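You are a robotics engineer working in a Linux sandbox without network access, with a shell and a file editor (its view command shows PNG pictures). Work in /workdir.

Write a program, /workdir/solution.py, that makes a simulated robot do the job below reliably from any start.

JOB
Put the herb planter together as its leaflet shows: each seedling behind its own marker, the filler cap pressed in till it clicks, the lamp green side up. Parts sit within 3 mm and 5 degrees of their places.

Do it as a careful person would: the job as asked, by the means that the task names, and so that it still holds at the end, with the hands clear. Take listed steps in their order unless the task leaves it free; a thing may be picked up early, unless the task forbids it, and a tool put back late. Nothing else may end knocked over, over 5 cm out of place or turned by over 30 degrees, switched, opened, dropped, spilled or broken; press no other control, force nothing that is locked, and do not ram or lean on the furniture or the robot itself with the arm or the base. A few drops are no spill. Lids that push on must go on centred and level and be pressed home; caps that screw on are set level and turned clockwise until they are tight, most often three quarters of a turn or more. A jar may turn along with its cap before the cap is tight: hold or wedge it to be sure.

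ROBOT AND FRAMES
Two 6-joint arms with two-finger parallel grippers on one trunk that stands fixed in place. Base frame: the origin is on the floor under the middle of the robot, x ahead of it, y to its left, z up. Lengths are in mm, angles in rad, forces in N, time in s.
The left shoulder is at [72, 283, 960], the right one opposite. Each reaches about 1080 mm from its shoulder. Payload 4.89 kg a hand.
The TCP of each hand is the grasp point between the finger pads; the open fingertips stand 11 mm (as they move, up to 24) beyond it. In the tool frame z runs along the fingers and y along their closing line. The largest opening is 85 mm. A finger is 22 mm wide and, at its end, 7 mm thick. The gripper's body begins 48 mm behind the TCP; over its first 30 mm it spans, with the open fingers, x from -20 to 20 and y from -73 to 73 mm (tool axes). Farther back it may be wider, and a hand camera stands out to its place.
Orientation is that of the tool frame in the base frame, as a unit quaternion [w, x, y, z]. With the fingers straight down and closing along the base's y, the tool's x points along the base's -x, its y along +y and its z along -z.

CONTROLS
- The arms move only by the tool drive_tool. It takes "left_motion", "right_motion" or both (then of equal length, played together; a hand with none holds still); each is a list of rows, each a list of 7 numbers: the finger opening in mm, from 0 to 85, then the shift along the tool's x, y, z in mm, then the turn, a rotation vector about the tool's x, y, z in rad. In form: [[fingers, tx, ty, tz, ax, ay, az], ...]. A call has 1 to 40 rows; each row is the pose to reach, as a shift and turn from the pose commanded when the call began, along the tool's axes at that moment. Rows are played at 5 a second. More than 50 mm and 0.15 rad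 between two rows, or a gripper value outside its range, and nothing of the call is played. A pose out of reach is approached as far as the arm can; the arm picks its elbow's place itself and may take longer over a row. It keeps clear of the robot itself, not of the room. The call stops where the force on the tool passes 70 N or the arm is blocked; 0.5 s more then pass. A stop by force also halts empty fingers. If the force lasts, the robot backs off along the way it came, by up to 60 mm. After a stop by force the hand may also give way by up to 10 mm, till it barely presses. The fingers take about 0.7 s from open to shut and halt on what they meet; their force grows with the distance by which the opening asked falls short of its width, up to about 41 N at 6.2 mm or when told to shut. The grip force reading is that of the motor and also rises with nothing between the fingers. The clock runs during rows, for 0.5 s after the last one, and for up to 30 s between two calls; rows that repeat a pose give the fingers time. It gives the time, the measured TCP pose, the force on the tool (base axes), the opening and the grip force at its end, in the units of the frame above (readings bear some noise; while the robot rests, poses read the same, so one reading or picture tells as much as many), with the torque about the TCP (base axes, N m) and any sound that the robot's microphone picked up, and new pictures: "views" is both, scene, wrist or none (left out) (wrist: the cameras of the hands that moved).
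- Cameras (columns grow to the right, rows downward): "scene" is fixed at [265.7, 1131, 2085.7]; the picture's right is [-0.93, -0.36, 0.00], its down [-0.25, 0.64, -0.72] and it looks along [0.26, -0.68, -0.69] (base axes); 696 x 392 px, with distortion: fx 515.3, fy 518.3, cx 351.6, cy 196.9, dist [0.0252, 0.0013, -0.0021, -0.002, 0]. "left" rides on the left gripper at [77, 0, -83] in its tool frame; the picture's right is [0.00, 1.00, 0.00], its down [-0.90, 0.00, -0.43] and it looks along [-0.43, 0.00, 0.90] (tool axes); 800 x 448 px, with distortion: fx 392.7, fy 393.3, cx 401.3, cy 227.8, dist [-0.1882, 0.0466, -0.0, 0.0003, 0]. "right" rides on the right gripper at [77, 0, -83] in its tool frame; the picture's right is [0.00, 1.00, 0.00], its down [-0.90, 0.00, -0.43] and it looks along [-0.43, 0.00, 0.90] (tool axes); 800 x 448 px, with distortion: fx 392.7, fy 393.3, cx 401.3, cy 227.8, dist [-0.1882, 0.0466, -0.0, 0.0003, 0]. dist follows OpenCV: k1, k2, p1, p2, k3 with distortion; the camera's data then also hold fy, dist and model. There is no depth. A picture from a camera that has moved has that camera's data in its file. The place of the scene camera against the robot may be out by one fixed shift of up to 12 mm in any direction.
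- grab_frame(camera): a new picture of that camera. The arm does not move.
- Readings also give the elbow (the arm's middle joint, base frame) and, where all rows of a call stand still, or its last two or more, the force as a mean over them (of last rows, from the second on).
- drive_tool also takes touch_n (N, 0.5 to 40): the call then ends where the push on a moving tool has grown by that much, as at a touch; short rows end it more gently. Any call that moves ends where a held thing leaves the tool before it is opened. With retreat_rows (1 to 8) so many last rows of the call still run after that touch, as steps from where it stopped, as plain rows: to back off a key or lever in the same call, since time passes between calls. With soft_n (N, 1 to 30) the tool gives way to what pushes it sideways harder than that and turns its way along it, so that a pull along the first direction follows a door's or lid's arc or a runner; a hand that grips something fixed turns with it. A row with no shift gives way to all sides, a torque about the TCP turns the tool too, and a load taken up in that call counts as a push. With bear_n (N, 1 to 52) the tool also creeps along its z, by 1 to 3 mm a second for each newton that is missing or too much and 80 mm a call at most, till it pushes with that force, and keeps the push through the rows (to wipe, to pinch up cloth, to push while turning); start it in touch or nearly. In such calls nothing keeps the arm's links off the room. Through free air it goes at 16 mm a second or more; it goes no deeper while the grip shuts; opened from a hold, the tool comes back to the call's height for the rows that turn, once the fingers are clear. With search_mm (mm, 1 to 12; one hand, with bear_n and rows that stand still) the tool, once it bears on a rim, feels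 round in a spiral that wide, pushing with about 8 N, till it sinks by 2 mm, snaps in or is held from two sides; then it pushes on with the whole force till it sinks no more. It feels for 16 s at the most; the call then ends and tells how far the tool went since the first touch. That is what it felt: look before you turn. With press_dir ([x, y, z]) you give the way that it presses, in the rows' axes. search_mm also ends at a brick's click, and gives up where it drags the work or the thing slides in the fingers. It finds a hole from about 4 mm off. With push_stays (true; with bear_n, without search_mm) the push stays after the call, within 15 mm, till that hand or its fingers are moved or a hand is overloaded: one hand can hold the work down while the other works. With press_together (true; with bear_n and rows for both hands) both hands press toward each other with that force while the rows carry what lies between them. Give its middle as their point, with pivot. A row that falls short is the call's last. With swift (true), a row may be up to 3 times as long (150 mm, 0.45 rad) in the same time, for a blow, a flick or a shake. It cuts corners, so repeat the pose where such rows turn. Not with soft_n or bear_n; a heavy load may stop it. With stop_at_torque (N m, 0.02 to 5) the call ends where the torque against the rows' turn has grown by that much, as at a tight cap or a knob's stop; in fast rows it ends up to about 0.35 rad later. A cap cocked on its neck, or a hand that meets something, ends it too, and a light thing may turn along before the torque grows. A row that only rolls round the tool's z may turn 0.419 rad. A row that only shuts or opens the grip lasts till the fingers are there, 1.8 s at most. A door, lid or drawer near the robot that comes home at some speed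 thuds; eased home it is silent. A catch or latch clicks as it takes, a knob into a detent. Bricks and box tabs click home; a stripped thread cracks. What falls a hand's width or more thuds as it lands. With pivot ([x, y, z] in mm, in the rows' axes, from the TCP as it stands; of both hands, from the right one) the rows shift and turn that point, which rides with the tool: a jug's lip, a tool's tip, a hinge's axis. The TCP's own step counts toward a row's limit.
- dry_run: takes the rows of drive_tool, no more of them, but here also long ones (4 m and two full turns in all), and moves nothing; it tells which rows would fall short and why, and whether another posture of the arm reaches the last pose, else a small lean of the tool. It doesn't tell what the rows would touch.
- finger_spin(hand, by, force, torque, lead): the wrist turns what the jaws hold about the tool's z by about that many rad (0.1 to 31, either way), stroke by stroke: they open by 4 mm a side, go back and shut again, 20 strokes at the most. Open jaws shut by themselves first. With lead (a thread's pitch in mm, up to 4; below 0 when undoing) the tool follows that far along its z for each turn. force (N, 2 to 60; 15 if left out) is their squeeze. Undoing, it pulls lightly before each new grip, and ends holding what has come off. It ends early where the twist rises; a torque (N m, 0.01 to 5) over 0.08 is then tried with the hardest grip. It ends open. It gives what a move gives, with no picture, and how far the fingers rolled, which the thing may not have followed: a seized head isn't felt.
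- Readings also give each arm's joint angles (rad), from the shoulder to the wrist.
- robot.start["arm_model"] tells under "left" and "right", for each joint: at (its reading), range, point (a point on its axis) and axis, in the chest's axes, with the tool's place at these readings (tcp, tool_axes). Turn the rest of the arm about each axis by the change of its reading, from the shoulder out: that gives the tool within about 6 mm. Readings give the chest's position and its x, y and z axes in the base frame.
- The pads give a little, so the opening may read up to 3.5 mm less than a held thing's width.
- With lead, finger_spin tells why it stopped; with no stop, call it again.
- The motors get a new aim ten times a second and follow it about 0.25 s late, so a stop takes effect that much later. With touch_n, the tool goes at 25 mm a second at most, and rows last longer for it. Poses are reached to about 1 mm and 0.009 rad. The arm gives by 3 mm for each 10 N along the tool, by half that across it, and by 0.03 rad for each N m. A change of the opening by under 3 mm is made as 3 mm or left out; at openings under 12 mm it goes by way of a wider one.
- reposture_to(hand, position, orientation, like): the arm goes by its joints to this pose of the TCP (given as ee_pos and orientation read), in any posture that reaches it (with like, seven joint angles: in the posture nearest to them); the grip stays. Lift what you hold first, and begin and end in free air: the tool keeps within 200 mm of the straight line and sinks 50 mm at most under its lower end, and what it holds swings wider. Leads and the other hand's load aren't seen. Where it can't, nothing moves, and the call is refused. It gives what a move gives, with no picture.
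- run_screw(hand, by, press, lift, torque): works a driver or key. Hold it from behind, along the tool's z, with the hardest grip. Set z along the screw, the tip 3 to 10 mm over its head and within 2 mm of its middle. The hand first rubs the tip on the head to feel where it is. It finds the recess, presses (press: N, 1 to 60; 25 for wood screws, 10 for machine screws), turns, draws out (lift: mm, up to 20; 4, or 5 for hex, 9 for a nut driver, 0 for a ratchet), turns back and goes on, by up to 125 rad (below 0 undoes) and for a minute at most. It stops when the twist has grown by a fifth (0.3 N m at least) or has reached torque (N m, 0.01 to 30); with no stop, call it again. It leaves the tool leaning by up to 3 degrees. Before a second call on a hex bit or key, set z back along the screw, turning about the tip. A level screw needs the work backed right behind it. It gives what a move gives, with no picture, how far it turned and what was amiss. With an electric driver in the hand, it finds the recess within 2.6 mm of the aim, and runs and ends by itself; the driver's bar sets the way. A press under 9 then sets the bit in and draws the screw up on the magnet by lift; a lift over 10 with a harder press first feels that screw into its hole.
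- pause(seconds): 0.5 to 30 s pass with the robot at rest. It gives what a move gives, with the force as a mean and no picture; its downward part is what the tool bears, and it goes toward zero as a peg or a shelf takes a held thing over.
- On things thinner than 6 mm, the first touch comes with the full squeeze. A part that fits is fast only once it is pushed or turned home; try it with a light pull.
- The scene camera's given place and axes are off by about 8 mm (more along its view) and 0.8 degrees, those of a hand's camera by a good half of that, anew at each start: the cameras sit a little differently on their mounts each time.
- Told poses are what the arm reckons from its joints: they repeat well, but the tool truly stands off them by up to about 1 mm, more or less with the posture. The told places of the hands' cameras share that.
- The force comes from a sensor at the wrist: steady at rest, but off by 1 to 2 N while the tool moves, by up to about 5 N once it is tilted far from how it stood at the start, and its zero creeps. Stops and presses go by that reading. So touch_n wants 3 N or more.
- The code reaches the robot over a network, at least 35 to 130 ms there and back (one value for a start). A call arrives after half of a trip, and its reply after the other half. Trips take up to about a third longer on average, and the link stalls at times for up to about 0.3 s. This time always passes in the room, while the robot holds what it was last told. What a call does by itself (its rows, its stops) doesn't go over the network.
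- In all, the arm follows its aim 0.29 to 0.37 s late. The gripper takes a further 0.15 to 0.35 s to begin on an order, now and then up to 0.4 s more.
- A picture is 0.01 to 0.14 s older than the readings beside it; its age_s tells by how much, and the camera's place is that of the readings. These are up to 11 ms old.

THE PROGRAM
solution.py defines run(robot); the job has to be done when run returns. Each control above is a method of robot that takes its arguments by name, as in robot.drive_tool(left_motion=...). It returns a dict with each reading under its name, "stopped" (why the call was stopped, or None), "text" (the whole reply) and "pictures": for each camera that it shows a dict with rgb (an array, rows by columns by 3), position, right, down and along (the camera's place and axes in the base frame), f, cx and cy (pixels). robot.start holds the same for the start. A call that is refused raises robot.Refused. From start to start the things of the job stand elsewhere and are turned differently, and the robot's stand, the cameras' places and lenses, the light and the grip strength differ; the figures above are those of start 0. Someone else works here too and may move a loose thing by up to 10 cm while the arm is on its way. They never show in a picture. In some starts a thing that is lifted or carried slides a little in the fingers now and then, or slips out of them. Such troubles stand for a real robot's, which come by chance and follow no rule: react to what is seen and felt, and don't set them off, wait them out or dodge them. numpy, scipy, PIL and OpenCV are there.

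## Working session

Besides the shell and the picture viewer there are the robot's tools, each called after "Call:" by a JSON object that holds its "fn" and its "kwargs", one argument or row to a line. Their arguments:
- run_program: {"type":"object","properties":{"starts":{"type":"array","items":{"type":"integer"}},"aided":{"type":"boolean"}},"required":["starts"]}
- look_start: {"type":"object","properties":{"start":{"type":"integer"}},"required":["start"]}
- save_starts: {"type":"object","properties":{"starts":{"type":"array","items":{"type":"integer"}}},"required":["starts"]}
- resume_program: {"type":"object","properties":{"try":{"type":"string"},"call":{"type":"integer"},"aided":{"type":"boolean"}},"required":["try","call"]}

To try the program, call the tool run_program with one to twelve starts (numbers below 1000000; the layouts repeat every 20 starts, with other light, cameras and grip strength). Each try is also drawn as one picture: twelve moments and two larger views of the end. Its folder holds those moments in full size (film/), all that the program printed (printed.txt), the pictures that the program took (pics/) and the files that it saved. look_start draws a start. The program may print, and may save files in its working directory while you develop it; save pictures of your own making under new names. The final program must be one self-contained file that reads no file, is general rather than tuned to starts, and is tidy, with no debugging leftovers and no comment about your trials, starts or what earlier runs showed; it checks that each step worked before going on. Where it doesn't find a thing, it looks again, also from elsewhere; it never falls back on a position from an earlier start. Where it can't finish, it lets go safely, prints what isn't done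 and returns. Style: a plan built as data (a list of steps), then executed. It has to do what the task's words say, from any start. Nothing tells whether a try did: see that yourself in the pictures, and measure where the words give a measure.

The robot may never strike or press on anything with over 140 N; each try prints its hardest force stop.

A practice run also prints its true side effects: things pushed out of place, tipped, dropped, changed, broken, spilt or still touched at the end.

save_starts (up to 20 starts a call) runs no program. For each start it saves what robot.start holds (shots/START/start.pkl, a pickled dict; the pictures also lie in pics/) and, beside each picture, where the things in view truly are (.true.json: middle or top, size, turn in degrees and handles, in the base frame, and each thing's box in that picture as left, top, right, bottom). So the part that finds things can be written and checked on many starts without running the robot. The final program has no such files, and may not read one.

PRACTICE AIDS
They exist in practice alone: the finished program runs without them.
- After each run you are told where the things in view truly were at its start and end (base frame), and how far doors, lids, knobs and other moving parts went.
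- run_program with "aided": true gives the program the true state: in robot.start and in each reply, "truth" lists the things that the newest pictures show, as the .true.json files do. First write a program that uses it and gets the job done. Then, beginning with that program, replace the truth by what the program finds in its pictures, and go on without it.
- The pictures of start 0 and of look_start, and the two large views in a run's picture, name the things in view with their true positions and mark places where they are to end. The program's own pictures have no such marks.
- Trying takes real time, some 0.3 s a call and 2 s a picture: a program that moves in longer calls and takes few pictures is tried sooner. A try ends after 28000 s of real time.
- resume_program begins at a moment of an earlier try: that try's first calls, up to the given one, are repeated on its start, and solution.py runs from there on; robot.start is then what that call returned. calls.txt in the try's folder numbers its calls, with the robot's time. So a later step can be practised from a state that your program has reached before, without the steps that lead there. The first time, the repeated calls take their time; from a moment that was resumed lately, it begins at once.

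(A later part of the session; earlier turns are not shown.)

```bash
cd /workdir; cat src/f_steps.py
```

```text
# ---------------------------------------------------------------- the plan

# point: where the pads meet the part; heading: 0 closes along its y; bite: how far the
# fingertips go beyond the point; squeeze and spread: the openings to hold and to clear it;
# tilts: how far the tool may lean from the part's z; cost: how much other grips are preferred;
# soft: the part bears only a few newtons; flat: the fingertips go on down to what it lies on.
Grip = namedtuple('Grip', 'point heading width bite squeeze spread tilts cost soft flat', defaults=(False, False))
UPRIGHT = (0, 10, 20, 30, 38, 45, 52, -10, -20, -30, -38, -45, -52)
STEEP = (52, 60, 70, -60, -70)
CROSSWISE = (77, 90, 105, -77, -90, -105)
UPENDED = (120, 135, -120, -135)
GRIPS = {
    'float': [Grip((0, 0, -16), 0, 12, 10, 0, 32, UPRIGHT[:7], 0),
              Grip((0, 0, -22), 0, 12, 2, 0, 32, STEEP, 15),
              Grip((0, 0, -50), 0, 12, 6, 0, 32, CROSSWISE, 10)],
    'deck': [*[Grip((x, 12, -8), heading, width, bite, 0, width + 12, tilts, cost)
               for x in (-36, 36) for heading in (90, 270) for width, bite, tilts, cost in (
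                   (30, 11, (0,), 0), (30, 5, (0,), 15), (33, 8, (14, -14), 15), (36, 4, (26, -26), 30))],
             *[Grip((0, -34.4, -4), heading, 51, 4.5, 0, 62, (0,), 40) for heading in (0, 180)]],
    'cup': [Grip((0, 0, -5), 0, 56, 15, 48.5, 68, UPRIGHT, 0),
            Grip((0, 0, -5), 0, 56, 7, 48.5, 68, UPRIGHT + STEEP[1:], 16),
            Grip((0, 0, -7), 0, 56, 10, 48.5, 68, CROSSWISE, 0),
            Grip((0, 0, -38), 0, 39, 6, 35, 62, UPENDED, 10)],
    'seedling': [Grip((0, 0, -8), 0, 35, 7, 31, 47, UPRIGHT + STEEP[1:], 0, soft=True),
                 Grip((0, 0, -6), 0, 35, 5, 31, 47, UPRIGHT[:2], 15, soft=True),
                 Grip((0, 0, -12), 0, 35, 10, 31, 47, CROSSWISE, 0, soft=True)],
    'marker': [*[Grip((0, 0, -7), heading, 38, bite, 0, 49, tilts, 28 - 2 * bite) for heading in (90, 270)
                 for bite, tilts in ((14, UPRIGHT), (9, UPRIGHT + STEEP[1:] + UPENDED))],
               *[Grip((0, 0, -15), heading, 38, bite, 0, 46, (tilt, -tilt), cost, flat=True) for heading in (90, 270)
                 for tilt, bite, cost in ((90, 0.3, 20), (70, -3.7, 20), (58, -6.6, 30), (45, -10.6, 45))],
               *[Grip((0, 0, -38), heading, 12, 0.3, 0, 20, (90, -90), 30, flat=True) for heading in (90, 270)],
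               *[Grip((0, 0, -12), heading, 3, 8, 0, 18, (0, 20, 35, 50, 65, -20, -35, -50, -65), 25)
                 for heading in (0, 180)]],
    'cap': [Grip((0, 0, -5), 0, 36, 6.3, 33, 48, UPRIGHT[:1], 0),
            Grip((0, 0, -5), 0, 36, 4.5, 33, 48, UPRIGHT, 6),
            Grip((0, 0, -7), 0, 36, -2, 33, 48, (45, 52, 60, -45, -52) + UPENDED, 15)],
    'post': [Grip((0, 0, -40), 0, 14, 14, 0, 34, UPRIGHT[:7], 0),
             Grip((0, 0, -65), 0, 14, 14, 0, 34, UPRIGHT[3:7], -3),
             *[Grip((0, 0, -65), 0, 14, bite, 0, 34, (tilt, -tilt), 30 - 3 * bite)
               for tilt, bite in ((70, 2), (60, 0), (48, -2.5))],
             Grip((0, 0, -100), 0, 14, 5, 0, 34, (90, -90), 10)],
    'lamp': [Grip((x, 0, -6), heading, 36, bite, 0, 50, UPRIGHT, abs(x) / 3 + 34 - 2 * bite)
             for bite in (17, 9) for x in (0, -25, 25, -50, 50) for heading in (0, 180)],
}
FINGERTIPS = Grip((0, 0, 0), 0, 0, 0, 0, 0, UPRIGHT[:3], 0)

# gauges: the big parts on which the right and the left camera are calibrated.
Survey = namedtuple('Survey', 'title gauges')
# seat: the part's top on its base; entry: how far it goes in; hover: how far over its seat it is
# lined up; drop: how far over it it may be let go; push: the force with which it may feel for its
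# hole; hides: it hides its base from the hand that holds it; loose: its seat does not centre it,
# so it is measured more closely.
Insert = namedtuple('Insert', 'title kind base seat entry hover drop push hides loose', defaults=(0, 10, False, False))
Press = namedtuple('Press', 'title kind forces')
Check = namedtuple('Check', 'title')

COLUMNS = {'sage': -CUP_PITCH, 'dill': 0.0, 'mint': CUP_PITCH}
PLAN = [
    Survey('find the parts', ('deck', 'trough')),
    Insert('float into its tube', 'float', 'trough', (*FLOAT_AT, 36), 35, 50),
    Insert('deck onto the trough', 'deck', 'trough', (0, 0, 10), 6, 56, drop=2, hides=True),
    *[Insert(f'net cup for the {herb}', 'cup', 'deck', (COLUMNS[herb], CUP_ROW, 10), 45, 60, drop=16)
      for herb in reversed(HERBS)],
    *[Insert(f'{herb} seedling', f'{herb} seedling', 'deck', (COLUMNS[herb], CUP_ROW, 27), 53, 66,
             drop=10, push=0, loose=True) for herb in HERBS],
    *[Insert(f'{herb} marker', f'{herb} marker', 'deck', (COLUMNS[herb], SLOT_ROW, 26), 24, 38, drop=6)
      for herb in HERBS],
    Insert('filler cap into its hole', 'cap', 'deck', (*CAP_AT, 14), 5, 26, drop=3),
    Press('filler cap pressed till it clicks', 'cap', (12, 20, 28, 36, 44, 52)),
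    Insert('left post', 'post', 'deck', (-POST_SPAN, CUP_ROW, 154), 45, 67),
    Insert('right post', 'post', 'deck', (POST_SPAN, CUP_ROW, 154), 45, 67),
    Insert('lamp, green side up', 'lamp', 'deck', (0, CUP_ROW, 151), 19, 34, hides=True),
    Check('last look at the planter'),
]
MOST_TRIES = 12

# ---------------------------------------------------------------- handling parts

STAND_OFF = 70.0
PAD_GIVE = 0.1  # mm for each N of grip
IN_HAND = (0.3, 0.8, 0.3, 0.5, 0.5, 0.8)  # likely errors of a held part as it was gripped
# How it may have slid since, the commoner way first: how far sunk, how far swung, and likely errors.
SLIDES = [((2.5, 5, 8, 11, -3, -7, -11), (0,), (0.4, 1.2, 0.3, 0.6, 0.6, 1.5)),
          ((0, 6, -6), (-5, 5, -10, 10, -16, 16), (0.5, 4, 0.5, 2, 0.6, 3))]
SIDESTEPS = (0, 0, 3, -3, 5.5, -5.5)  # along the camera's sight, for one try at a seat after another
Berth = namedtuple('Berth', 'at entry hover drop push')  # a pose to take a part from or bring it to
Way = namedtuple('Way', 'cost arm grip hold tool')       # hold: the tool in the part's frame


def holds(shape, grips):
    """The ways to grip a part: their cost, the grip, and the tool in the part's frame."""
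    ways = []
    for grip in grips:
        for tilt in grip.tilts:
            tool = (shift(*grip.point) @ turn(Z, grip.heading) @ turn(Y, -tilt) @ DOWN
                    @ shift(z=grip.bite - fingertip(grip.width)))
            if shape.distance(carry(tool, hand_points(grip.spread)[2]), 20).min() > 3:
                ways.append((grip.cost + 3 * (tilt < 0), grip, tool))
    return ways


def squared(held, planned, point):
    """A part's pose in the tool's frame, once the pads have centred it and squared it to themselves."""
    axes = swing(held[:3, :3] @ planned[1, :3], Y) @ pose(held[:3, :3])
    return shift(*carry(held, point) * [1, 0, 1]) @ axes @ shift(*-point)


def seen_in_hand(views, kind, gripped, squash):
    """A held part's fit in the tool's frame, and whether it has slid from the pose it was gripped in."""
    down, pads = -views[-1].tool[2, :3], 12 * Z
    views, frame = [view.in_tool_frame() for view in views], shift(*pads) @ swing(Z, down * [1, 0, 1])

    def seen(guess, freedom):
        found = fit(views, kind, squash @ guess, freedom, frame=frame)
        return found._replace(at=found.at @ inverse(squash @ guess) @ guess)

    def merit(found):
        return found.edges + 0.4 * found.colours

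    best = first = seen(gripped, IN_HAND)
    for depths, swings, freedom in SLIDES:
        if best.edges < 0.82:
            fits = [seen(shift(*sunk * down) @ about(pads, turn(Y, swung)) @ gripped, freedom)
                    for sunk, swung in product(depths, swings)]
            best = max([best] + [found for found in fits if good(found)
                                 and min(found.edges - best.edges, merit(found) - merit(best)) > 0.1], key=merit)
    return best, best is not first


def sits(shape, at, seat, within=3.0):
    """Whether a pose is that of a seat, within so many mm, and five degrees for every three of them."""
    seat = nearest(shape, seat, at)
    x, y, _ = carry(at - seat, -Z * min(shape.height / 2, 25))
    return max(np.hypot(x, y), abs(carry(at - seat, shape.skin)[:, 2]).max() - 0.8, 0.6 * turned(at, seat)) < within


class Hands(Bench):
    """Takes parts up and puts them down."""

    def best_way(self, arm, grip, hold, thing, berth, limit=np.inf, lax=0):
        """The easiest way for the hand to meet a part in a berth; its cost is endless if there is none."""
        things, best = self.others(thing), Way(np.inf, arm, grip, hold, None)
        floor = min(self.table + BOARD, carry(berth.at, thing.shape.skin)[:, 2].min())
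        for count, spun in enumerate(spins(thing.shape, berth.at)):
            tool = spun @ hold
            lean = angle(tool[:3, 2], -Z)
            cost = lean / 10 + (lean / 17) ** 2 + 40 * count * thing.shape.half_turn
            if cost > min(limit, best.cost) or not all(
                    arm.reaches(stop, 4 - lax) for stop in (tool, tool @ shift(z=-STAND_OFF), shift(z=berth.hover) @ tool)):
                continue
            posture = arm.posture(tool)
            cost += abs(posture.roll) / 60 + 60 / (posture.slack + 5)
            cost += 12 * sum(apart(tool, failed) < 15 and turned(tool, failed) < 25 for failed in self.letdowns)
            if cost > min(limit, best.cost):
                continue
            gaps, drop = self.gaps(arm, tool, grip.width, things, floor=floor), berth.drop
            for _ in range(4):
                if drop and -drop - lax < gaps.min() < 0:
                    rise = min(0.3 - gaps.min(), drop)
                    tool, drop = shift(z=rise) @ tool, drop - rise
                    gaps = self.gaps(arm, tool, grip.width, things, floor=floor)
            passes = [(tool @ shift(z=-back), grip.spread) for back in (0, 15, 35, STAND_OFF)]
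            for stop, opening in passes + [(shift(z=berth.hover * share) @ tool, grip.width) for share in (0.5, 1)]:
                if gaps.min() >= -lax:
                    gaps = np.minimum(gaps, self.gaps(arm, stop, opening, things, floor=floor))
            cost += 6 * np.sum(np.clip(1 - gaps / 10, 0, 1) ** 2)
            if gaps.min() >= -lax and cost < best.cost:
                best = Way(cost, arm, grip, hold, tool)
        return best

    def way_in(self, arm, berth):
        """The way to bring the held thing into a berth, if need be with less than the usual room."""
        for lax in (0, 3):
            way = self.best_way(arm, arm.grip, inverse(arm.hold), arm.load, berth, lax=lax)
            if way.cost < np.inf:
                return way
        return None

    def choose(self, thing, start, goal, options):
        """The arm and grip with which a thing can be both taken from one berth and put into another."""
        best = Way(np.inf, None, None, None, None)
        for cost, arm, grip, hold in options:
            take = self.best_way(arm, grip, hold, thing, start, best.cost - cost)
            cost += take.cost
            if cost < best.cost:
                cost += self.best_way(arm, grip, hold, thing, goal, best.cost - cost).cost
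                best = take._replace(cost=cost) if cost < best.cost else best
        return best

    def options(self, thing, berth=None):
        """All arms and grips for a thing, or those that can meet it in a berth."""
        return [(cost, arm, grip, hold) for cost, grip, hold in holds(thing.shape, GRIPS[thing.family])
                for arm in self.arms if not berth or self.best_way(arm, grip, hold, thing, berth).cost < np.inf]

    def rests(self, thing, at):
        """Berths in which a thing may wait: in its holder, where it is at a pose, or in front of the trough."""
        shape, lying = thing.shape, Thing(thing.kind, at)
        if thing.stand is not None:
            yield Berth(thing.stand, shape.socket, 60, 3, 8 * (not shape.leafy))
        spots = [(*lying.middle[:2], lying.skin[:, 2].min())]
        spots += [(*carry(trough.at, (0, -125, 0))[:2], self.table) for trough in self.all('trough')]
        leans = [0] * (0 in shape.stands) + [lean for lean in shape.lies if lean < 120]
        for spot, lean in product(spots, leans):
            for yaw in range(0, 360, 30) if lean else [0]:
                rest = shift(*spot) @ shape.resting(turn(X, lean), yaw)
                skin = carry(rest, shape.skin)
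                if (spot[2] < self.table + 12 and skin[:, 0].min() > WORKSPACE[0, 0] + 25
                        and all(other.distance(skin, 10).min() > 8 for other in self.others(thing))):
                    yield Berth(rest, 0, 40, 4, 0)

    def detour(self, thing, start, goal):
        """A way to a rest from which a thing can go to its goal, or at least is no longer upside down."""
        takes, puts = self.options(thing, start), self.options(thing, goal)
        best = Way(np.inf, None, None, None, None), None
        for rest in self.rests(thing, thing.at):
            way = self.choose(thing, start, rest, takes)
            if way.cost < best[0].cost:
                onward = self.choose(thing, rest._replace(drop=0), goal, puts).cost
                cost = way.cost + (min(onward, 200) if thing.at[2, 2] < -0.5 else onward)
                best = (way._replace(cost=cost), rest) if cost < best[0].cost else best
        return best

    def fetch(self, thing, way, rise):
        """Takes a thing and lifts it clear."""
        arm, grip, hold = way.arm, way.grip, inverse(thing.at) @ way.tool
        arm.opening = grip.spread
        views = [self.go(arm, way.tool @ shift(z=-STAND_OFF), look=True)]
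        self.letdowns.append(way.tool)
        self.confirm(thing, views)
        arm.move(thing.at @ hold @ shift(z=-STAND_OFF))
        thing.doubtful, arm.grip = True, grip
        if arm.feel(arm.aim[:3, 2] * STAND_OFF, 5):
            if apart(arm.at, thing.at @ hold) > 3:
                raise Trouble(f'the hand met something on its way to the {thing.kind}')
            hold = inverse(thing.at) @ arm.aim @ shift(z=-1.5)
        views.append(arm.move(thing.at @ hold, look=True))
        for some in (views[1:], views):
            self.confirm(thing, some)
        miss = carry(inverse(arm.at), (thing.at @ hold)[:3, 3]) * [1, 1, 0]
        if np.linalg.norm(miss) > 0.7:
            arm.move(arm.aim @ shift(*miss))
        if grip.flat:
            arm.feel(-Z * 4, 0.6, force=3)
        held = inverse(arm.at) @ thing.at
        (arm.pinch if grip.soft else arm.fingers)(grip.squeeze)
        if not (arm.pinches or grip.soft) or not (grip.squeeze or grip.width) - 4 < arm.width < grip.width + 3:
            raise Trouble(f'the fingers missed the {thing.kind}')
        self.letdowns.pop()
        if thing.stand is None and self.holder(thing):
            self.things, thing.stand = self.things + self.holder(thing), thing.at
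        thing.home, thing.doubtful = thing.at, False
        arm.load, arm.setbacks, arm.misses, arm.sounds = thing, 0, 0, ''
        arm.hold = arm.gripped = squared(held, inverse(hold), carry(hold, fingertip(grip.width) * Z))
< truncated lines 255-287 >
... - 3:
                    break
        return left()

    def release(self, arm):
        """Opens the fingers and draws the hand back. Returns a picture of what it has left."""
        if arm.load:
            arm.load.doubtful, arm.load = True, None
        arm.fingers(arm.grip.spread)
        arm.grip = None
        return arm.move(arm.drawn_in(arm.aim @ shift(z=-STAND_OFF)), look=True)

    def set_down(self, arm, berths):
        """Puts the held thing into the first of the berths that takes it."""
        for berth in berths:
            if way := self.way_in(arm, berth):
                self.go(arm, shift(z=berth.hover) @ way.tool)
                if self.lower(arm, way.tool, berth, 0) < max(6, berth.entry / 2):
                    break
                arm.move(shift(z=way.tool[2, 3] + berth.hover - arm.aim[2, 3]) @ arm.aim)
        else:
            arm.feel(-Z * (arm.load.skin[:, 2].min() - self.table), 3.5)
        self.release(arm)

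    def put_back(self, arm):
        thing = arm.load
        homes = [] if self.holder(Thing(thing.kind, thing.home)) else [Berth(thing.home, 0, 60, 3, 0)]
        self.set_down(arm, [*homes, *self.rests(thing, thing.home)])


# ---------------------------------------------------------------- doing the steps

class Job(Hands):
    """Carries the steps of a plan out, and keeps track of those that are done."""

    def __init__(self, robot, plan):
        super().__init__(robot, ['trough', *(step.kind for step in plan if isinstance(step, Insert)), 'leaflet'])
        self.plan = plan
        self.done = {}  # the steps that are done, each with its part
        self.troubles = Counter()  # how often each step has gone wrong
        self.missing[0].fitted = True

    def undone(self):
        return [step for step in self.plan if step not in self.done]

    def carry_out(self, step):
        action = {Survey: self.survey, Insert: self.insert, Press: self.press, Check: self.check}[type(step)]
        self.done[step] = action(step)

    def the(self, kind):
        """The known things of a kind, after a search of the table if there are none."""
        for sweeps in ([], SWEEPS):
            self.comb(sweeps)
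            if self.all(kind):
                return self.all(kind)[0]
        raise Trouble(f'the {kind} is not to be seen')

    def berth(self, step):
        return Berth(self.the(step.base).at @ shift(*step.seat), step.entry, step.hover, step.drop, step.push)

    def seated(self, thing, at, step):
        """Whether a pose is a step's seat. A loose part is first tried for better than is needed."""
        return sits(thing.shape, at, self.berth(step).at, 2.3 if step.loose and self.troubles[step] < 3 else 3.2)

    def base(self):
        """The part by which the planter's place is told."""
        return next((deck for deck in self.all('deck') + self.missing if deck.kind == 'deck' and deck.fitted),
                    next(iter(self.all('trough')), None))

    # ------------------------------------------------------------ the steps

    def survey(self, step):
        albums = [(self.calibrate(arm, gauge), self.half(arm)) for arm, gauge in zip(self.arms, step.gauges)]
        for arm, (views, _) in zip(self.arms, albums):
            self.balance(arm, views)
        middle = self.the('trough').at[1, 3]
        self.region = np.c_[WORKSPACE[:, 0], [middle - TABLE_SPAN, middle + TABLE_SPAN]]
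        self.gather('leaflet', [([view for views, _ in albums for view in views], WORKSPACE)], 0)
        self.gather_all(self.missing, albums, 3)
        albums.clear()
        self.comb(SWEEPS[1:])

    def insert(self, step):
        loose = [thing for thing in self.all(step.kind) if not thing.fitted]
        arm = next((arm for arm in self.arms if arm.load), None)
        if arm and arm.load not in loose:
            self.put_back(arm)
            raise Trouble('another part was in the hand')
        thing = next((thing for thing in loose if not arm and self.seated(thing, thing.at, step)), None)
        if not thing:
            thing = self.deliver(arm or self.take(step), step)
        thing.fitted, thing.doubtful = True, False
        return thing

    def take(self, step):
        """Gets a part for a step into a hand that can bring it to its seat. Returns the arm."""
        for _ in range(4):
            if all(thing.fitted for thing in self.all(step.kind)):
                self.comb(SWEEPS)
            goal = self.berth(step)
            starts = {thing: Berth(thing.at, 0, step.hover, 0, 0) for thing in self.all(step.kind) if not thing.fitted}
            if not starts:
                raise Trouble(f'no {step.kind} is to be seen')
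            ways = {thing: self.choose(thing, start, goal, self.options(thing)) for thing, start in starts.items()}
            thing = min(ways, key=lambda thing: ways[thing].cost)
            way, rest = (ways[thing], None) if ways[thing].cost < np.inf else self.detour(thing, starts[thing], goal)
            if way.cost == np.inf:
                thing.doubtful = True
                raise Trouble(f'there is no way to grip the {thing.kind}')
            if step.hides and not rest:
                self.preview(step, thing, way)
            self.fetch(thing, way, step.hover)
            if not rest:
                return way.arm
            self.set_down(way.arm, [rest, starts[thing]._replace(drop=4)])
            self.hunt(thing)
        raise Trouble(f'the {step.kind} does not come to lie handily')

    def preview(self, step, thing, way):
        """Measures a step's base with the empty hand, from over the pose that it is going to have."""
        arm, tool = way.arm, self.best_way(way.arm, way.grip, way.hold, thing, self.berth(step)).tool
        arm.opening = OPEN
        self.confirm(self.the(step.base), [self.go(arm, arm.drawn_in(shift(z=rise) @ tool), look=True)
                                           for rise in (130, 60)])

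    def line_up(self, arm, step):
        """Brings the held thing over its seat, by sight. Returns the tool's pose with the thing
        seated, and how far over that it has to be let go."""
        thing, planned, base = arm.load, arm.gripped, self.the(step.base)
        way = self.way_in(arm, self.berth(step))
        if not way:
            raise Trouble(f'the {thing.kind} cannot be brought to its seat as it is held')
        early = round((way.tool @ arm.hold)[2, 3] - self.berth(step).at[2, 3], 2)
        above = shift(z=step.hover - early) @ way.tool
        views = [self.go(arm, arm.drawn_in(shift(z=14) @ above), look=True), arm.move(above, look=True)]
        for last in (False, False, True):
            self.look_at_load(arm, views)
            if apart(arm.gripped, planned) > 3 or turned(arm.gripped, planned) > 3:
                raise Trouble(f'the {thing.kind} has slid in the fingers')
            if not step.hides:
                self.confirm(base, views)
            hover = shift(z=step.hover) @ nearest(thing.shape, self.berth(step).at, thing.at)
            motion = hover @ inverse(thing.at)
            if last or apart(hover, thing.at) < 1.5 and turned(hover, thing.at) < 0.5:
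                break
            views[1] = arm.move(motion @ arm.aim, look=True)
        sidestep = unit(np.cross(arm.aim[:3, 1], Z)) * SIDESTEPS[arm.misses] * bool(step.push)
        goal = pose((motion @ arm.aim)[:3, :3], (motion @ views[1].tool)[:3, 3] + sidestep)
        arm.move(shift(*arm.aim[:3, 3] - arm.at[:3, 3]) @ goal)
        return shift(z=-step.hover) @ goal, early

    def deliver(self, arm, step):
        """Puts the held thing into its seat, lets go and looks at it."""
        thing = arm.load
        goal, early = self.line_up(arm, step)
        berth = self.berth(step)
        if self.lower(arm, goal, berth, early) > np.clip(step.entry / 2, 3, 6):
            arm.move(shift(z=goal[2, 3] + step.hover - arm.aim[2, 3]) @ arm.aim)
            arm.misses += 1
            self.the(step.base).doubtful = arm.misses == (2 if step.hides else 3)
            raise Trouble(f'the {thing.kind} did not go in')
        thing.at = nearest(thing.shape, berth.at, thing.at)
        arm.hold = inverse(arm.at) @ thing.at
        found = self.measure(thing, [self.release(arm)], SEATED)
        if step.loose or not (good(found) and weight(found) > 1.1 and self.seated(thing, found.at, step)):
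            self.hunt(thing)
            if thing in self.missing or not self.seated(thing, thing.at, step):
                raise Trouble(f'the {thing.kind} does not sit right')
        return thing

    def press(self, step):
        cap = self.the(step.kind)
        berth = Berth(cap.at, 0, 20, 0, 0)
        way = min((self.best_way(arm, grip, hold, cap, berth) for _, grip, hold in holds(cap.shape, [FINGERTIPS])
                   for arm in self.arms), key=lambda way: way.cost)
        if way.cost == np.inf:
            raise Trouble(f'there is no way to press the {cap.kind}')
        arm, hold, heard = way.arm, inverse(cap.at) @ way.tool, any('snap' in arm.sounds for arm in self.arms)
        arm.opening = 0
        self.confirm(self.base(), [self.go(arm, way.tool @ shift(z=-STAND_OFF), look=True)])
        arm.move(shift(z=10) @ cap.at @ hold)
        arm.grip, arm.sounds = FINGERTIPS, ''
        if not touched(arm.feel(-Z * 16, 1.5)):
            cap.doubtful = True
            raise Trouble(f'the {cap.kind} is not under the fingers')
        for force in step.forces:
            arm.push(force)
            if heard or 'snap' in arm.sounds:
                break
        self.release(arm)
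        if not heard and 'snap' not in arm.sounds:
            print(f'No click was heard from the {cap.kind}; it is looked at instead.')
            views = self.look_around(arm, cap.middle)
            self.confirm(self.base(), views)
            if self.measure(cap, views, STANDING).at[2, 3] > cap.at[2, 3]:
                raise Trouble(f'the {cap.kind} is not home')
        return cap

    def check(self, step):
        base = self.the('deck')
        views = self.look_around(self.handiest(base.middle), base.middle + 50 * Z, FROM_THE_FRONT)
        self.confirm(base, views)
        for thing in self.mounted():
            thing.doubtful = self.astray(thing, views)
        if any(thing.doubtful for thing in self.things):
            raise Trouble('a part does not seem to sit right')

    # ------------------------------------------------------------ putting things right

    def mounted(self):
        """The parts that sit in the planter's trough and deck."""
        return [thing for thing in self.things if thing.fitted and thing.kind not in ('trough', 'deck')]

    def astray(self, thing, views):
        """Whether the pictures show that a thing is not in the seat that it was put in."""
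        step = next(step for step, part in self.done.items() if part is thing and isinstance(step, Insert))
        seat = self.berth(step).at
        found = self.measure(thing, views, SEATED)
        if good(found):
            return not sits(thing.shape, found.at, seat, 4.5)
        return found.colours < 0.3 or found.count > 40 and found.edges < 0.4

    def gone(self, thing, views):
        """Whether a thing has left its place; if it has not, its pose is noted anew."""
        found = self.measure(thing, views, TUMBLED if thing.doubtful and not thing.fitted else None)
        if good(found):
            self.relocate(thing, found.at)
        return not good(found) and (thing.doubtful or found.count > 40)

    def seek(self, things, album):
        for thing in things:
            self.lose(thing)
        self.gather_all(things, album, 5)

    def covered(self):
        """Whether a loose deck may hide the trough. Level and at its seat's height it is in the
        trough, and so tells where that stands."""
        step = next(step for step in self.plan if isinstance(step, Insert) and step.kind == 'deck')
        for deck, trough in product(self.all('deck'), self.all('trough')):
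            if deck.fitted or trough.distance(deck.skin, 20).min() > 15:
                return False
            seat = shift(z=self.berth(step).at[2, 3] - deck.at[2, 3]) @ levelled(deck.at)
            if sits(deck.shape, deck.at, seat) and apart(seat, trough.at) < 40:
                self.relocate(trough, seat @ inverse(shift(*step.seat)))
        return self.base().kind == 'trough'

    def hunt(self, thing):
        """Finds a thing again whose place is in doubt, and whatever it may have upset."""
        spot = np.r_[np.clip(thing.middle[:2], *self.region), min(thing.middle[2], self.table + 60)]
        views = self.look_around(self.handiest(spot), spot)
        album = [(views, spot[:2] + [[-170], [170]])]
        near = [other for other in self.solid() if other.distance(spot[None])[0] < 150 or other is thing]
        self.seek([other for other in near if not other.fitted and self.gone(other, views)], album)
        if self.base() in near and not self.covered() and self.gone(self.base(), views):
            self.seek([self.base()], album)
        if self.base() in self.things:
            strays = [other for other in self.mounted() if other in near and self.astray(other, views)]
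            self.done = {step: part for step, part in self.done.items() if part not in strays}
            for other in strays:
                other.fitted = False
            self.seek(strays, album)
        for other in near:
            other.doubtful = False
        self.comb(SWEEPS)

    def recover(self):
        """Frees the hands after a trouble, unless it is worth going on, and finds what is in doubt."""
        for arm in self.arms:
            if arm.load:
                arm.setbacks += 1
                self.look_at_load(arm, [arm.look()])
                if arm.setbacks > 6 or arm.misses == len(SIDESTEPS):
                    self.put_back(arm)
            elif arm.grip:
                self.release(arm)
        while doubts := [thing for thing in self.things if thing.doubtful]:
            self.hunt(doubts[0])

    def finish(self):
        """Lets go of what is still held and takes both hands away."""
        for arm, _ in product(self.arms, range(3)):
            try:
                if arm.load:
                    self.look_at_load(arm, [arm.look()])
                    self.put_back(arm)
                elif arm.grip:
                    self.release(arm)
                self.park(arm)
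            except Trouble as trouble:
                print(f'While clearing away: {trouble}')


def run(robot):
    job = Job(robot, PLAN)
    while job.undone() and job.troubles[job.undone()[0]] < MOST_TRIES:
        try:
            job.recover()
            job.carry_out(job.undone()[0])
        except Trouble as trouble:
            step = job.undone()[0]
            job.troubles[step] += 1
            print(f'{step.title}: {trouble}')
    job.finish()
    print('Not done: ' + '; '.join(step.title for step in job.undone()) if job.undone() else 'The planter is done.')
```

```bash
cd /workdir; sed -n 250,292p src/f_steps.py; cat src/e_bench.py
```

```text
        if thing.stand is None and self.holder(thing):
            self.things, thing.stand = self.things + self.holder(thing), thing.at
        thing.home, thing.doubtful = thing.at, False
        arm.load, arm.setbacks, arm.misses, arm.sounds = thing, 0, 0, ''
        arm.hold = arm.gripped = squared(held, inverse(hold), carry(hold, fingertip(grip.width) * Z))
        self.look_at_load(arm, [arm.move(shift(z=rise) @ arm.aim, look=True)])

    def look_at_load(self, arm, views):
        """Sees how the held thing sits in the fingers, and whether it is still there."""
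        thing, grip, tool = arm.load, arm.grip, views[-1].tool
        span = arm.width + PAD_GIVE * arm.pressure
        squash = pose(np.diag([1, np.clip(span / grip.width, 0.8, 1) if grip.squeeze else 1, 1]))
        found, slid = seen_in_hand(views, thing.kind, arm.gripped, squash)
        if slid:
            arm.gripped = found.at
        if not arm.pinches and (found.edges < 0.5 or found.colours < 0.45 or not grip.soft):
            arm.load, thing.doubtful = None, True
            raise Trouble(f'the {thing.kind} has left the {arm.side} hand')
        arm.hold = found.at if good(found) else arm.gripped
        thing.at = tool @ arm.hold

    def lower(self, arm, goal, berth, early):
        """Lowers the held thing by feel till the tool is at its goal, or early mm over it.
        Returns how far it stayed over that."""
        def left():
            return arm.at[2, 3] - goal[2, 3] - early

        stopped = arm.feel(-Z * max(0.1, left() + early - berth.entry - 4), 3.5)
        if not stopped:
            arm.trim(shift(z=berth.entry + 4) @ goal)
        beyond = 3 if berth.push and not early else 0.5 - min(early, 0.5)
        for height, stride in ((berth.entry - early - 6, 1.2), (6, 3.5), (-beyond, 1.2)):
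            if not stopped and left() > max(height, -beyond) + 0.5:
                stopped = arm.feel(-Z * (left() - max(height, -beyond)), stride)
        for search in ({}, {'search_mm': 3}, {'search_mm': 3}):
            if touched(stopped) and berth.push and left() > 2:
                arm.push(berth.push, **search)
                if search and left() > berth.entry - early - 3:
                    break
        return left()

    def release(self, arm):
        """Opens the fingers and draws the hand back. Returns a picture of what it has left."""

# ---------------------------------------------------------------- the table top

WORKSPACE = np.array([(590, -720), (1170, 720)])
TABLE_SPAN = 505.0  # how far to either side of the trough parts are looked for
# Likely errors of a pose, as fit takes them.
STANDING = (0.5, 0.5, 6, 3, 3, 1.5)  # of a part that was sighted upright
TUMBLED = (6, 6, 6, 4, 4, 5)         # of one that was sighted in another way
KNOWN = (0.7, 0.7, 3, 2.5, 2.5, 0.6)  # of one that was measured before
LEVEL = (0.05, 0.05, 3, 2.5, 2.5, 0.6)  # of such a one that stands
STEADY = (0.1, 0.1, 0.6, 2, 2, 0.6)  # of the planter
SEATED = (1, 1, 1, 2, 2, 1.5)  # of a part that was put in
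# Pictures of the left half of the table, as x, y, yaw and tilt; those of the right half mirror them.
SWEEPS = [[(780, y, 0, 20) for y in (460, 240, 20)],
          [(690, y, 25, -10) for y in (520, 300, 80)] + [(950, y, -30, 15) for y in (80, 300, 520)]]
# Pictures of one spot, as yaw and tilt.
ALL_ROUND = ((-70, 10), (0, -10), (70, 10))
FAR_APART = ((-75, 28), (0, -20), (75, 28))
FROM_THE_FRONT = ((-40, 30), (0, 35), (40, 30))


def good(found, edges=0.56):
    return found.edges > edges and found.colours > 0.55 and found.count > 20


def weight(found):
    """How strongly pictures speak for a fit."""
    return (found.edges - 0.5) * found.count ** 0.5


def leaning(target, yaw, tilt, distance):
    """The tool's pose from which its camera looks at a point."""
    axes = turn(Z, yaw) @ turn(Y, -tilt) @ DOWN
    return shift(*target) @ axes @ pose(LENS[:3, :3]) @ shift(z=-distance) @ inverse(LENS)


def spins(shape, at):
    """The poses that look like a given one, that one first where the part is not round."""
    if shape.rounded:
        level = np.degrees(np.arctan2(-at[2, 1], -at[2, 0])) if angle(at[:3, 2], Z) > 10 else 0
        return [at @ turn(Z, level + spin) for spin in range(0, 360, 15)]
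    return [at, at @ turn(Z, 180)] if shape.half_turn else [at]


def nearest(shape, seat, at):
    """Of the poses that look like seat, the one that is the least turn away from at."""
    if shape.rounded:
        return pose((swing(at[:3, 2], seat[:3, 2]) @ at)[:3, :3], seat[:3, 3])
    return min(spins(shape, seat), key=lambda spun: turned(spun, at))


class Bench:
    """What is known of the table top, and the ways over it."""

    def __init__(self, robot, kinds):
        self.arms = [Arm(robot, side) for side in ('right', 'left')]
        self.things = []
        self.missing = [Thing(kind) for kind in kinds]
        self.letdowns = []  # the tool's poses in grips that failed
        self.ghosts = []    # sightings that a closer look disproved: the part's kind and its pose
        self.table = 750.0
        self.region = WORKSPACE

    def all(self, kind):
        return [thing for thing in self.things if thing.kind == kind]

    def others(self, *left_out):
        return [thing for thing in self.things if thing not in left_out]

    def solid(self, *left_out):
        """The parts that are in no hand, and can hide one another."""
        held = [arm.load for arm in self.arms]
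        return [thing for thing in self.others(*left_out, *held) if thing.kind not in ('holder', 'leaflet')]

    def holder(self, thing):
        """The holder that a thing stands in, if it stands on a board."""
        foot = thing.at @ shift(z=-thing.shape.height)
        on_board = abs(foot[2, 3] - self.table - BOARD) < 4.5 and angle(foot[:3, 2], Z) < 8
        return [Thing('holder', foot @ shift(z=thing.shape.socket))] * bool(on_board and thing.shape.socket)

    def relocate(self, thing, at):
        """Notes a thing's new pose; the planter moves as a whole."""
        if thing.fitted:
            motion = at @ inverse(thing.at)
            for part in self.things:
                part.at = motion @ part.at if part.fitted else part.at
        thing.at = at

    def lose(self, thing):
        self.things.remove(thing)
        self.missing.insert(0, thing)

    # ------------------------------------------------------------ getting about

    def gaps(self, arm, tool, opening, things, load=None, floor=None):
        """The room that a pose leaves to the floor and to each thing, beyond a safe margin."""
        groups = [carry(tool, points) for points in hand_points(round(opening))]
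        groups += [arm.posture(tool).bones, np.zeros((0, 3)) if load is None else carry(tool, load)]
        points = np.vstack(groups)
        margins = np.repeat([1, 3, 6, 64, 2], [len(group) for group in groups])
        floor = self.table + BOARD if floor is None else floor
        return np.array([(points[:, 2] - margins).min() - floor]
                        + [(thing.distance(points, margins + 20) - margins).min() for thing in things])

    def route(self, arm, goal):
        """Corners of a way to a pose that keeps the arm and its load clear of everything."""
        load = carry(arm.hold, arm.load.shape.skin) if arm.load else None
        things = self.others(arm.load)

        def room(tool):
            return self.gaps(arm, tool, arm.opening, things, load)

        ends = [(end, room(end)) for end in (arm.aim, goal)]

        def clear(tool, margin):
            needed = np.min([gaps - 2 + 0.2 * apart(tool, end) for end, gaps in ends], axis=0)
            return arm.reaches(tool, 0) and (room(tool) >= np.minimum(needed, margin)).all()

        top = max(arm.aim[2, 3], goal[2, 3])
        for margin in (18, 6):
            for rise, back in sorted(product((0, 30, 70, 120, 170, 230), (0, 90, 200)), key=sum):
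                corners = [arm.drawn_in(shift(z=top + rise - end[2, 3]) @ end, back) for end, _ in ends] + [goal]
                legs = [leg for leg in zip([arm.aim] + corners, corners) if not np.allclose(*leg, atol=1e-3)]
                if all(clear(tool, margin) for leg in legs for tool in arm.line(*leg, 22, 9)):
                    return [end for _, end in legs] or [goal]
        raise Trouble(f'there is no clear way for the {arm.side} arm')

    def park(self, arm):
        rest = shift(500, 500 * arm.sign, 1100) @ DOWN
        if apart(arm.aim, rest) > 10:
            arm.move(*self.route(arm, rest))

    def go(self, arm, goal, look=False):
        """Takes an arm to a pose, with the other one out of its way."""
        for other in self.arms:
            if other is not arm:
                self.park(other)
        return arm.move(*self.route(arm, goal), look=look)

    def look_over(self, arm, target, yaw, tilt):
        """A picture of a point, from above the tallest part."""
        ceiling = max([self.table + 210] + [thing.skin[:, 2].max() for thing in self.solid() if thing.fitted]) + 25
        for distance in range(280, 520, 10):
            tool = leaning(target, yaw, tilt, distance)
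            if carry(tool, np.vstack(hand_points(OPEN)))[:, 2].min() > ceiling:
                break
        arm.opening, tool = OPEN, arm.drawn_in(tool)
        for _ in range(8):
            if self.gaps(arm, tool, OPEN, self.things).min() < 15:
                tool = arm.drawn_in(shift(z=12) @ tool, 16)
        return self.go(arm, tool, look=True)

    def look_around(self, arm, target, angles=ALL_ROUND):
        facing = arm.posture(leaning(target, 0, 0, 300)).pan * (angles != FROM_THE_FRONT)
        return [self.look_over(arm, target, facing + yaw, tilt) for yaw, tilt in angles]

    def sweep(self, arm, stops):
        return [self.look_over(arm, (x, y * arm.sign, self.table + 40), yaw * arm.sign, tilt)
                for x, y, yaw, tilt in stops]

    def handiest(self, target):
        """The free arm that has the least far to reach to a point."""
        return min((arm for arm in self.arms if not arm.load), key=lambda arm: np.linalg.norm(target - arm.shoulder))

    # ------------------------------------------------------------ finding things

    def measure(self, thing, views, freedom=None, reach=4.0, calibrate=False):
        """Fits a thing to pictures, from where it is thought to be."""
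        views = [view for view in views if view.covers(thing.skin)] or views
        guess = thing.at
        if not freedom and angle(guess[:3, 2], Z) < 1.5:
            guess, freedom = levelled(guess), STEADY if thing.fitted else LEVEL
        return fit(views, thing.kind, guess, freedom or KNOWN, self.solid(thing) + self.holder(thing), reach,
                   shift(*thing.middle), calibrate)

    def confirm(self, thing, views):
        """Makes sure that a thing is where it was, and notes its pose more exactly."""
        found = self.measure(thing, views)
        if good(found) or found.edges > 0.7 and found.count > 100:
            self.relocate(thing, found.at)
        elif found.colours < 0.4 or found.count > 20 and (found.edges < 0.4 or apart(found.at, thing.at) > 2.5):
            thing.doubtful = True
            raise Trouble(f'the {thing.kind} is not where it was')

    def stances(self, thing, effort):
        """Poses to search for, with the search's step and their likely errors.

        By effort: as laid out, turned any way, fallen over, on top of something, leaning on something.
        """
        shape = thing.shape
        big = shape.skin[:, 0].max() > 100
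        step = 7.0 if big else 3.0 if effort < 2 else 4.5
        stride = min(15, np.degrees(1.6 * step / shape.skin[:, 0].max()))
        feet = [thing.skin[:, 2].min() - self.table] if thing.fitted and thing.at is not None else shape.stands
        yaws, leans = np.arange(0, 180 if shape.half_turn and effort < 2 else 360, stride), [turn(X, 0)]
        if effort == 0:
            yaws = [side + off for side in range(0, 180 if shape.half_turn else 360, 90)
                    for off in stride * np.arange(-2, 3)]
        if effort > 1 and (thing.fitted or thing.kind == 'leaflet') or effort == 1 and shape.rounded:
            feet = []
        elif effort > 1:
            feet = (0, BOARD) if effort == 2 else range(0, 100, 11)
            leans += [turn(X, lean) for lean in shape.lies] + [turn(Y, lean) for lean in shape.edgewise]
        if effort > 2 and big and thing.at is not None:
            yaws = np.degrees(np.arctan2(thing.at[1, 0], thing.at[0, 0])) + stride * np.arange(-8, 9)
        if effort > 3 and big:
            leans += [turn(axis, lean) for axis in (X, Y) for lean in (-28, -14, 14, 28)]
        elif effort > 3:
            leans += [turn(X, lean) @ turn(Z, spin) for lean in range(15, 180, 15)
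                      for spin in ([0] if shape.rounded else range(0, 180, 30))]
        poses = [shift(z=self.table + foot) @ shape.resting(lean, yaw) for foot, lean in product(feet, leans)
                 for yaw in ([0] if shape.rounded and abs(lean[2, 2]) > 0.999 else yaws)]
        return poses, step, STANDING if effort < 2 else TUMBLED

    def sightings(self, thing, views, region, effort, least):
        """Fits at the poses at which the pictures show a thing's kind, with at least a share of its edges."""
        stances, step, freedom = self.stances(thing, effort)
        rough = not views[0].arm.calibrated
        guesses = search(views, thing.shape, stances, *np.clip(region, *self.region), step) if stances else []
        fits = [self.measure(Thing(thing.kind, guess), views, freedom, step * (2 if rough else 1.5), rough)
                for guess in guesses]
        return [found for found in fits if good(found, least)
                or not rough and found.edges > 0.68 and found.colours > 0.35 and found.count > 100]

    def believable(self, kind, at):
        """Whether a sighting is neither of a part that is known nor one that was disproved.
        A part without colours is also easily seen in the edges of others, and then lies within them."""
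        new = Thing(kind, at)
        if any(kind == ghost and apart(at, where) < 12 and turned(at, nearest(new.shape, where, at)) < 20
               for ghost, where in self.ghosts):
            return False
        axis = carry(at, np.linspace(0, -new.shape.height, 12)[:, None] * Z)
        if not new.shape.patches and any(np.mean(thing.distance(axis, 10) < 5) > 0.4 for thing in self.solid()):
            return False
        core = new.middle + 0.8 * (new.skin - new.middle)
        return all(np.linalg.norm(new.middle - thing.middle) > 20
                   and np.mean(thing.distance(core, opaque=True) < -1) < 0.06
                   for thing in self.things if thing.family == new.family)

    def gather(self, kind, albums, effort, least=0.56):
        """Notes the missing things of a kind that sets of pictures show, each within its region.
        A weak sighting is looked at from nearby first."""
        wanted = [thing for thing in self.missing if thing.kind == kind]
        fits = [found for album in albums if wanted for found in self.sightings(wanted[0], *album, effort, least)]
        for found in sorted(fits, key=weight, reverse=True):
            if not wanted or not self.believable(kind, found.at):
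                continue
            sure = good(found) and weight(found) > 1.7 and (wanted[0].shape.patches or effort == 0)
            if not sure and kind != 'leaflet' and all(arm.calibrated for arm in self.arms):
                seen = Thing(kind, found.at)
                found = self.measure(seen, self.look_around(self.handiest(seen.middle), seen.middle), TUMBLED)
                if not good(found) or weight(found) < 0.8:
                    self.ghosts.append((kind, seen.at))
                    continue
            thing = wanted.pop(0)
            if thing.at is None:
                thing.at = nearest(thing.shape, found.at, turn(Z, -45))
            self.relocate(thing, nearest(thing.shape, found.at, thing.at))
            self.missing.remove(thing)
            self.things.append(thing)

    def gather_all(self, things, albums, efforts):
        """Gathers with growing effort. A fallen part has to show well while there are poses left to try."""
        for effort, kind in product(range(efforts), dict.fromkeys(thing.kind for thing in things)):
            self.gather(kind, albums, effort, 0.46 if effort == 0 else 0.66 if 1 < effort < efforts - 1 else 0.56)

    def half(self, arm):
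        """An arm's half of the table."""
        return np.c_[WORKSPACE[:, 0], sorted([-60 * arm.sign, WORKSPACE[1, 1] * arm.sign])]

    def comb(self, sweeps):
        """Searches the whole table for missing parts, from one set of directions after another."""
        for stops in sweeps:
            if any(thing.kind != 'leaflet' for thing in self.missing):
                free = [arm for arm in self.arms if not arm.load]
                albums = [(self.sweep(arm, stops), self.half(arm) if len(free) > 1 else WORKSPACE) for arm in free]
                self.gather_all(self.missing, albums, 4)

    def calibrate(self, arm, kind):
        """Finds how a camera sits on its hand, from all round a big part. Returns the pictures."""
        arm.move(shift(z=max(0, 1080 - arm.aim[2, 3])) @ arm.aim)
        for thing in self.all(kind):
            self.lose(thing)
        for stops in SWEEPS:
            views = self.sweep(arm, stops)
            for effort in range(2):
                self.gather(kind, [(views, WORKSPACE)], effort)
            if self.all(kind):
                break
        else:
            raise Trouble(f'the {kind} is not to be seen')
        gauge = self.all(kind)[0]
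        views += self.look_around(arm, gauge.at[:3, 3], FAR_APART)
        for reach in (12, 3):
            found = self.measure(gauge, views, (1, 1, 3, 8, 8, 8), reach, calibrate=True)
            gauge.at, arm.mount = found.at, found.mount
        if found.edges < 0.7:
            arm.mount = np.eye(4)
            raise Trouble(f'the pictures of the {kind} disagree')
        height = found.at[2, 3] - gauge.shape.height - gauge.shape.stands[0]
        self.table = (self.table + height) / 2 if any(other.calibrated for other in self.arms) else height
        arm.calibrated = True
        return views

    def balance(self, arm, views):
        """Sets a camera's colours so that the trough is white."""
        for trough in self.all('trough'):
            points = carry(trough.at, trough.shape.patches[0][1])
            seen = np.vstack([view.smooth[tuple(view.project(points[view.shows(points)]).astype(int).T[::-1])]
                              for view in views])
            if len(seen):
                arm.balance = 1 / np.median(seen / seen.mean(axis=1, keepdims=True), axis=0)
        for view in views:
            view.cache.clear()
```

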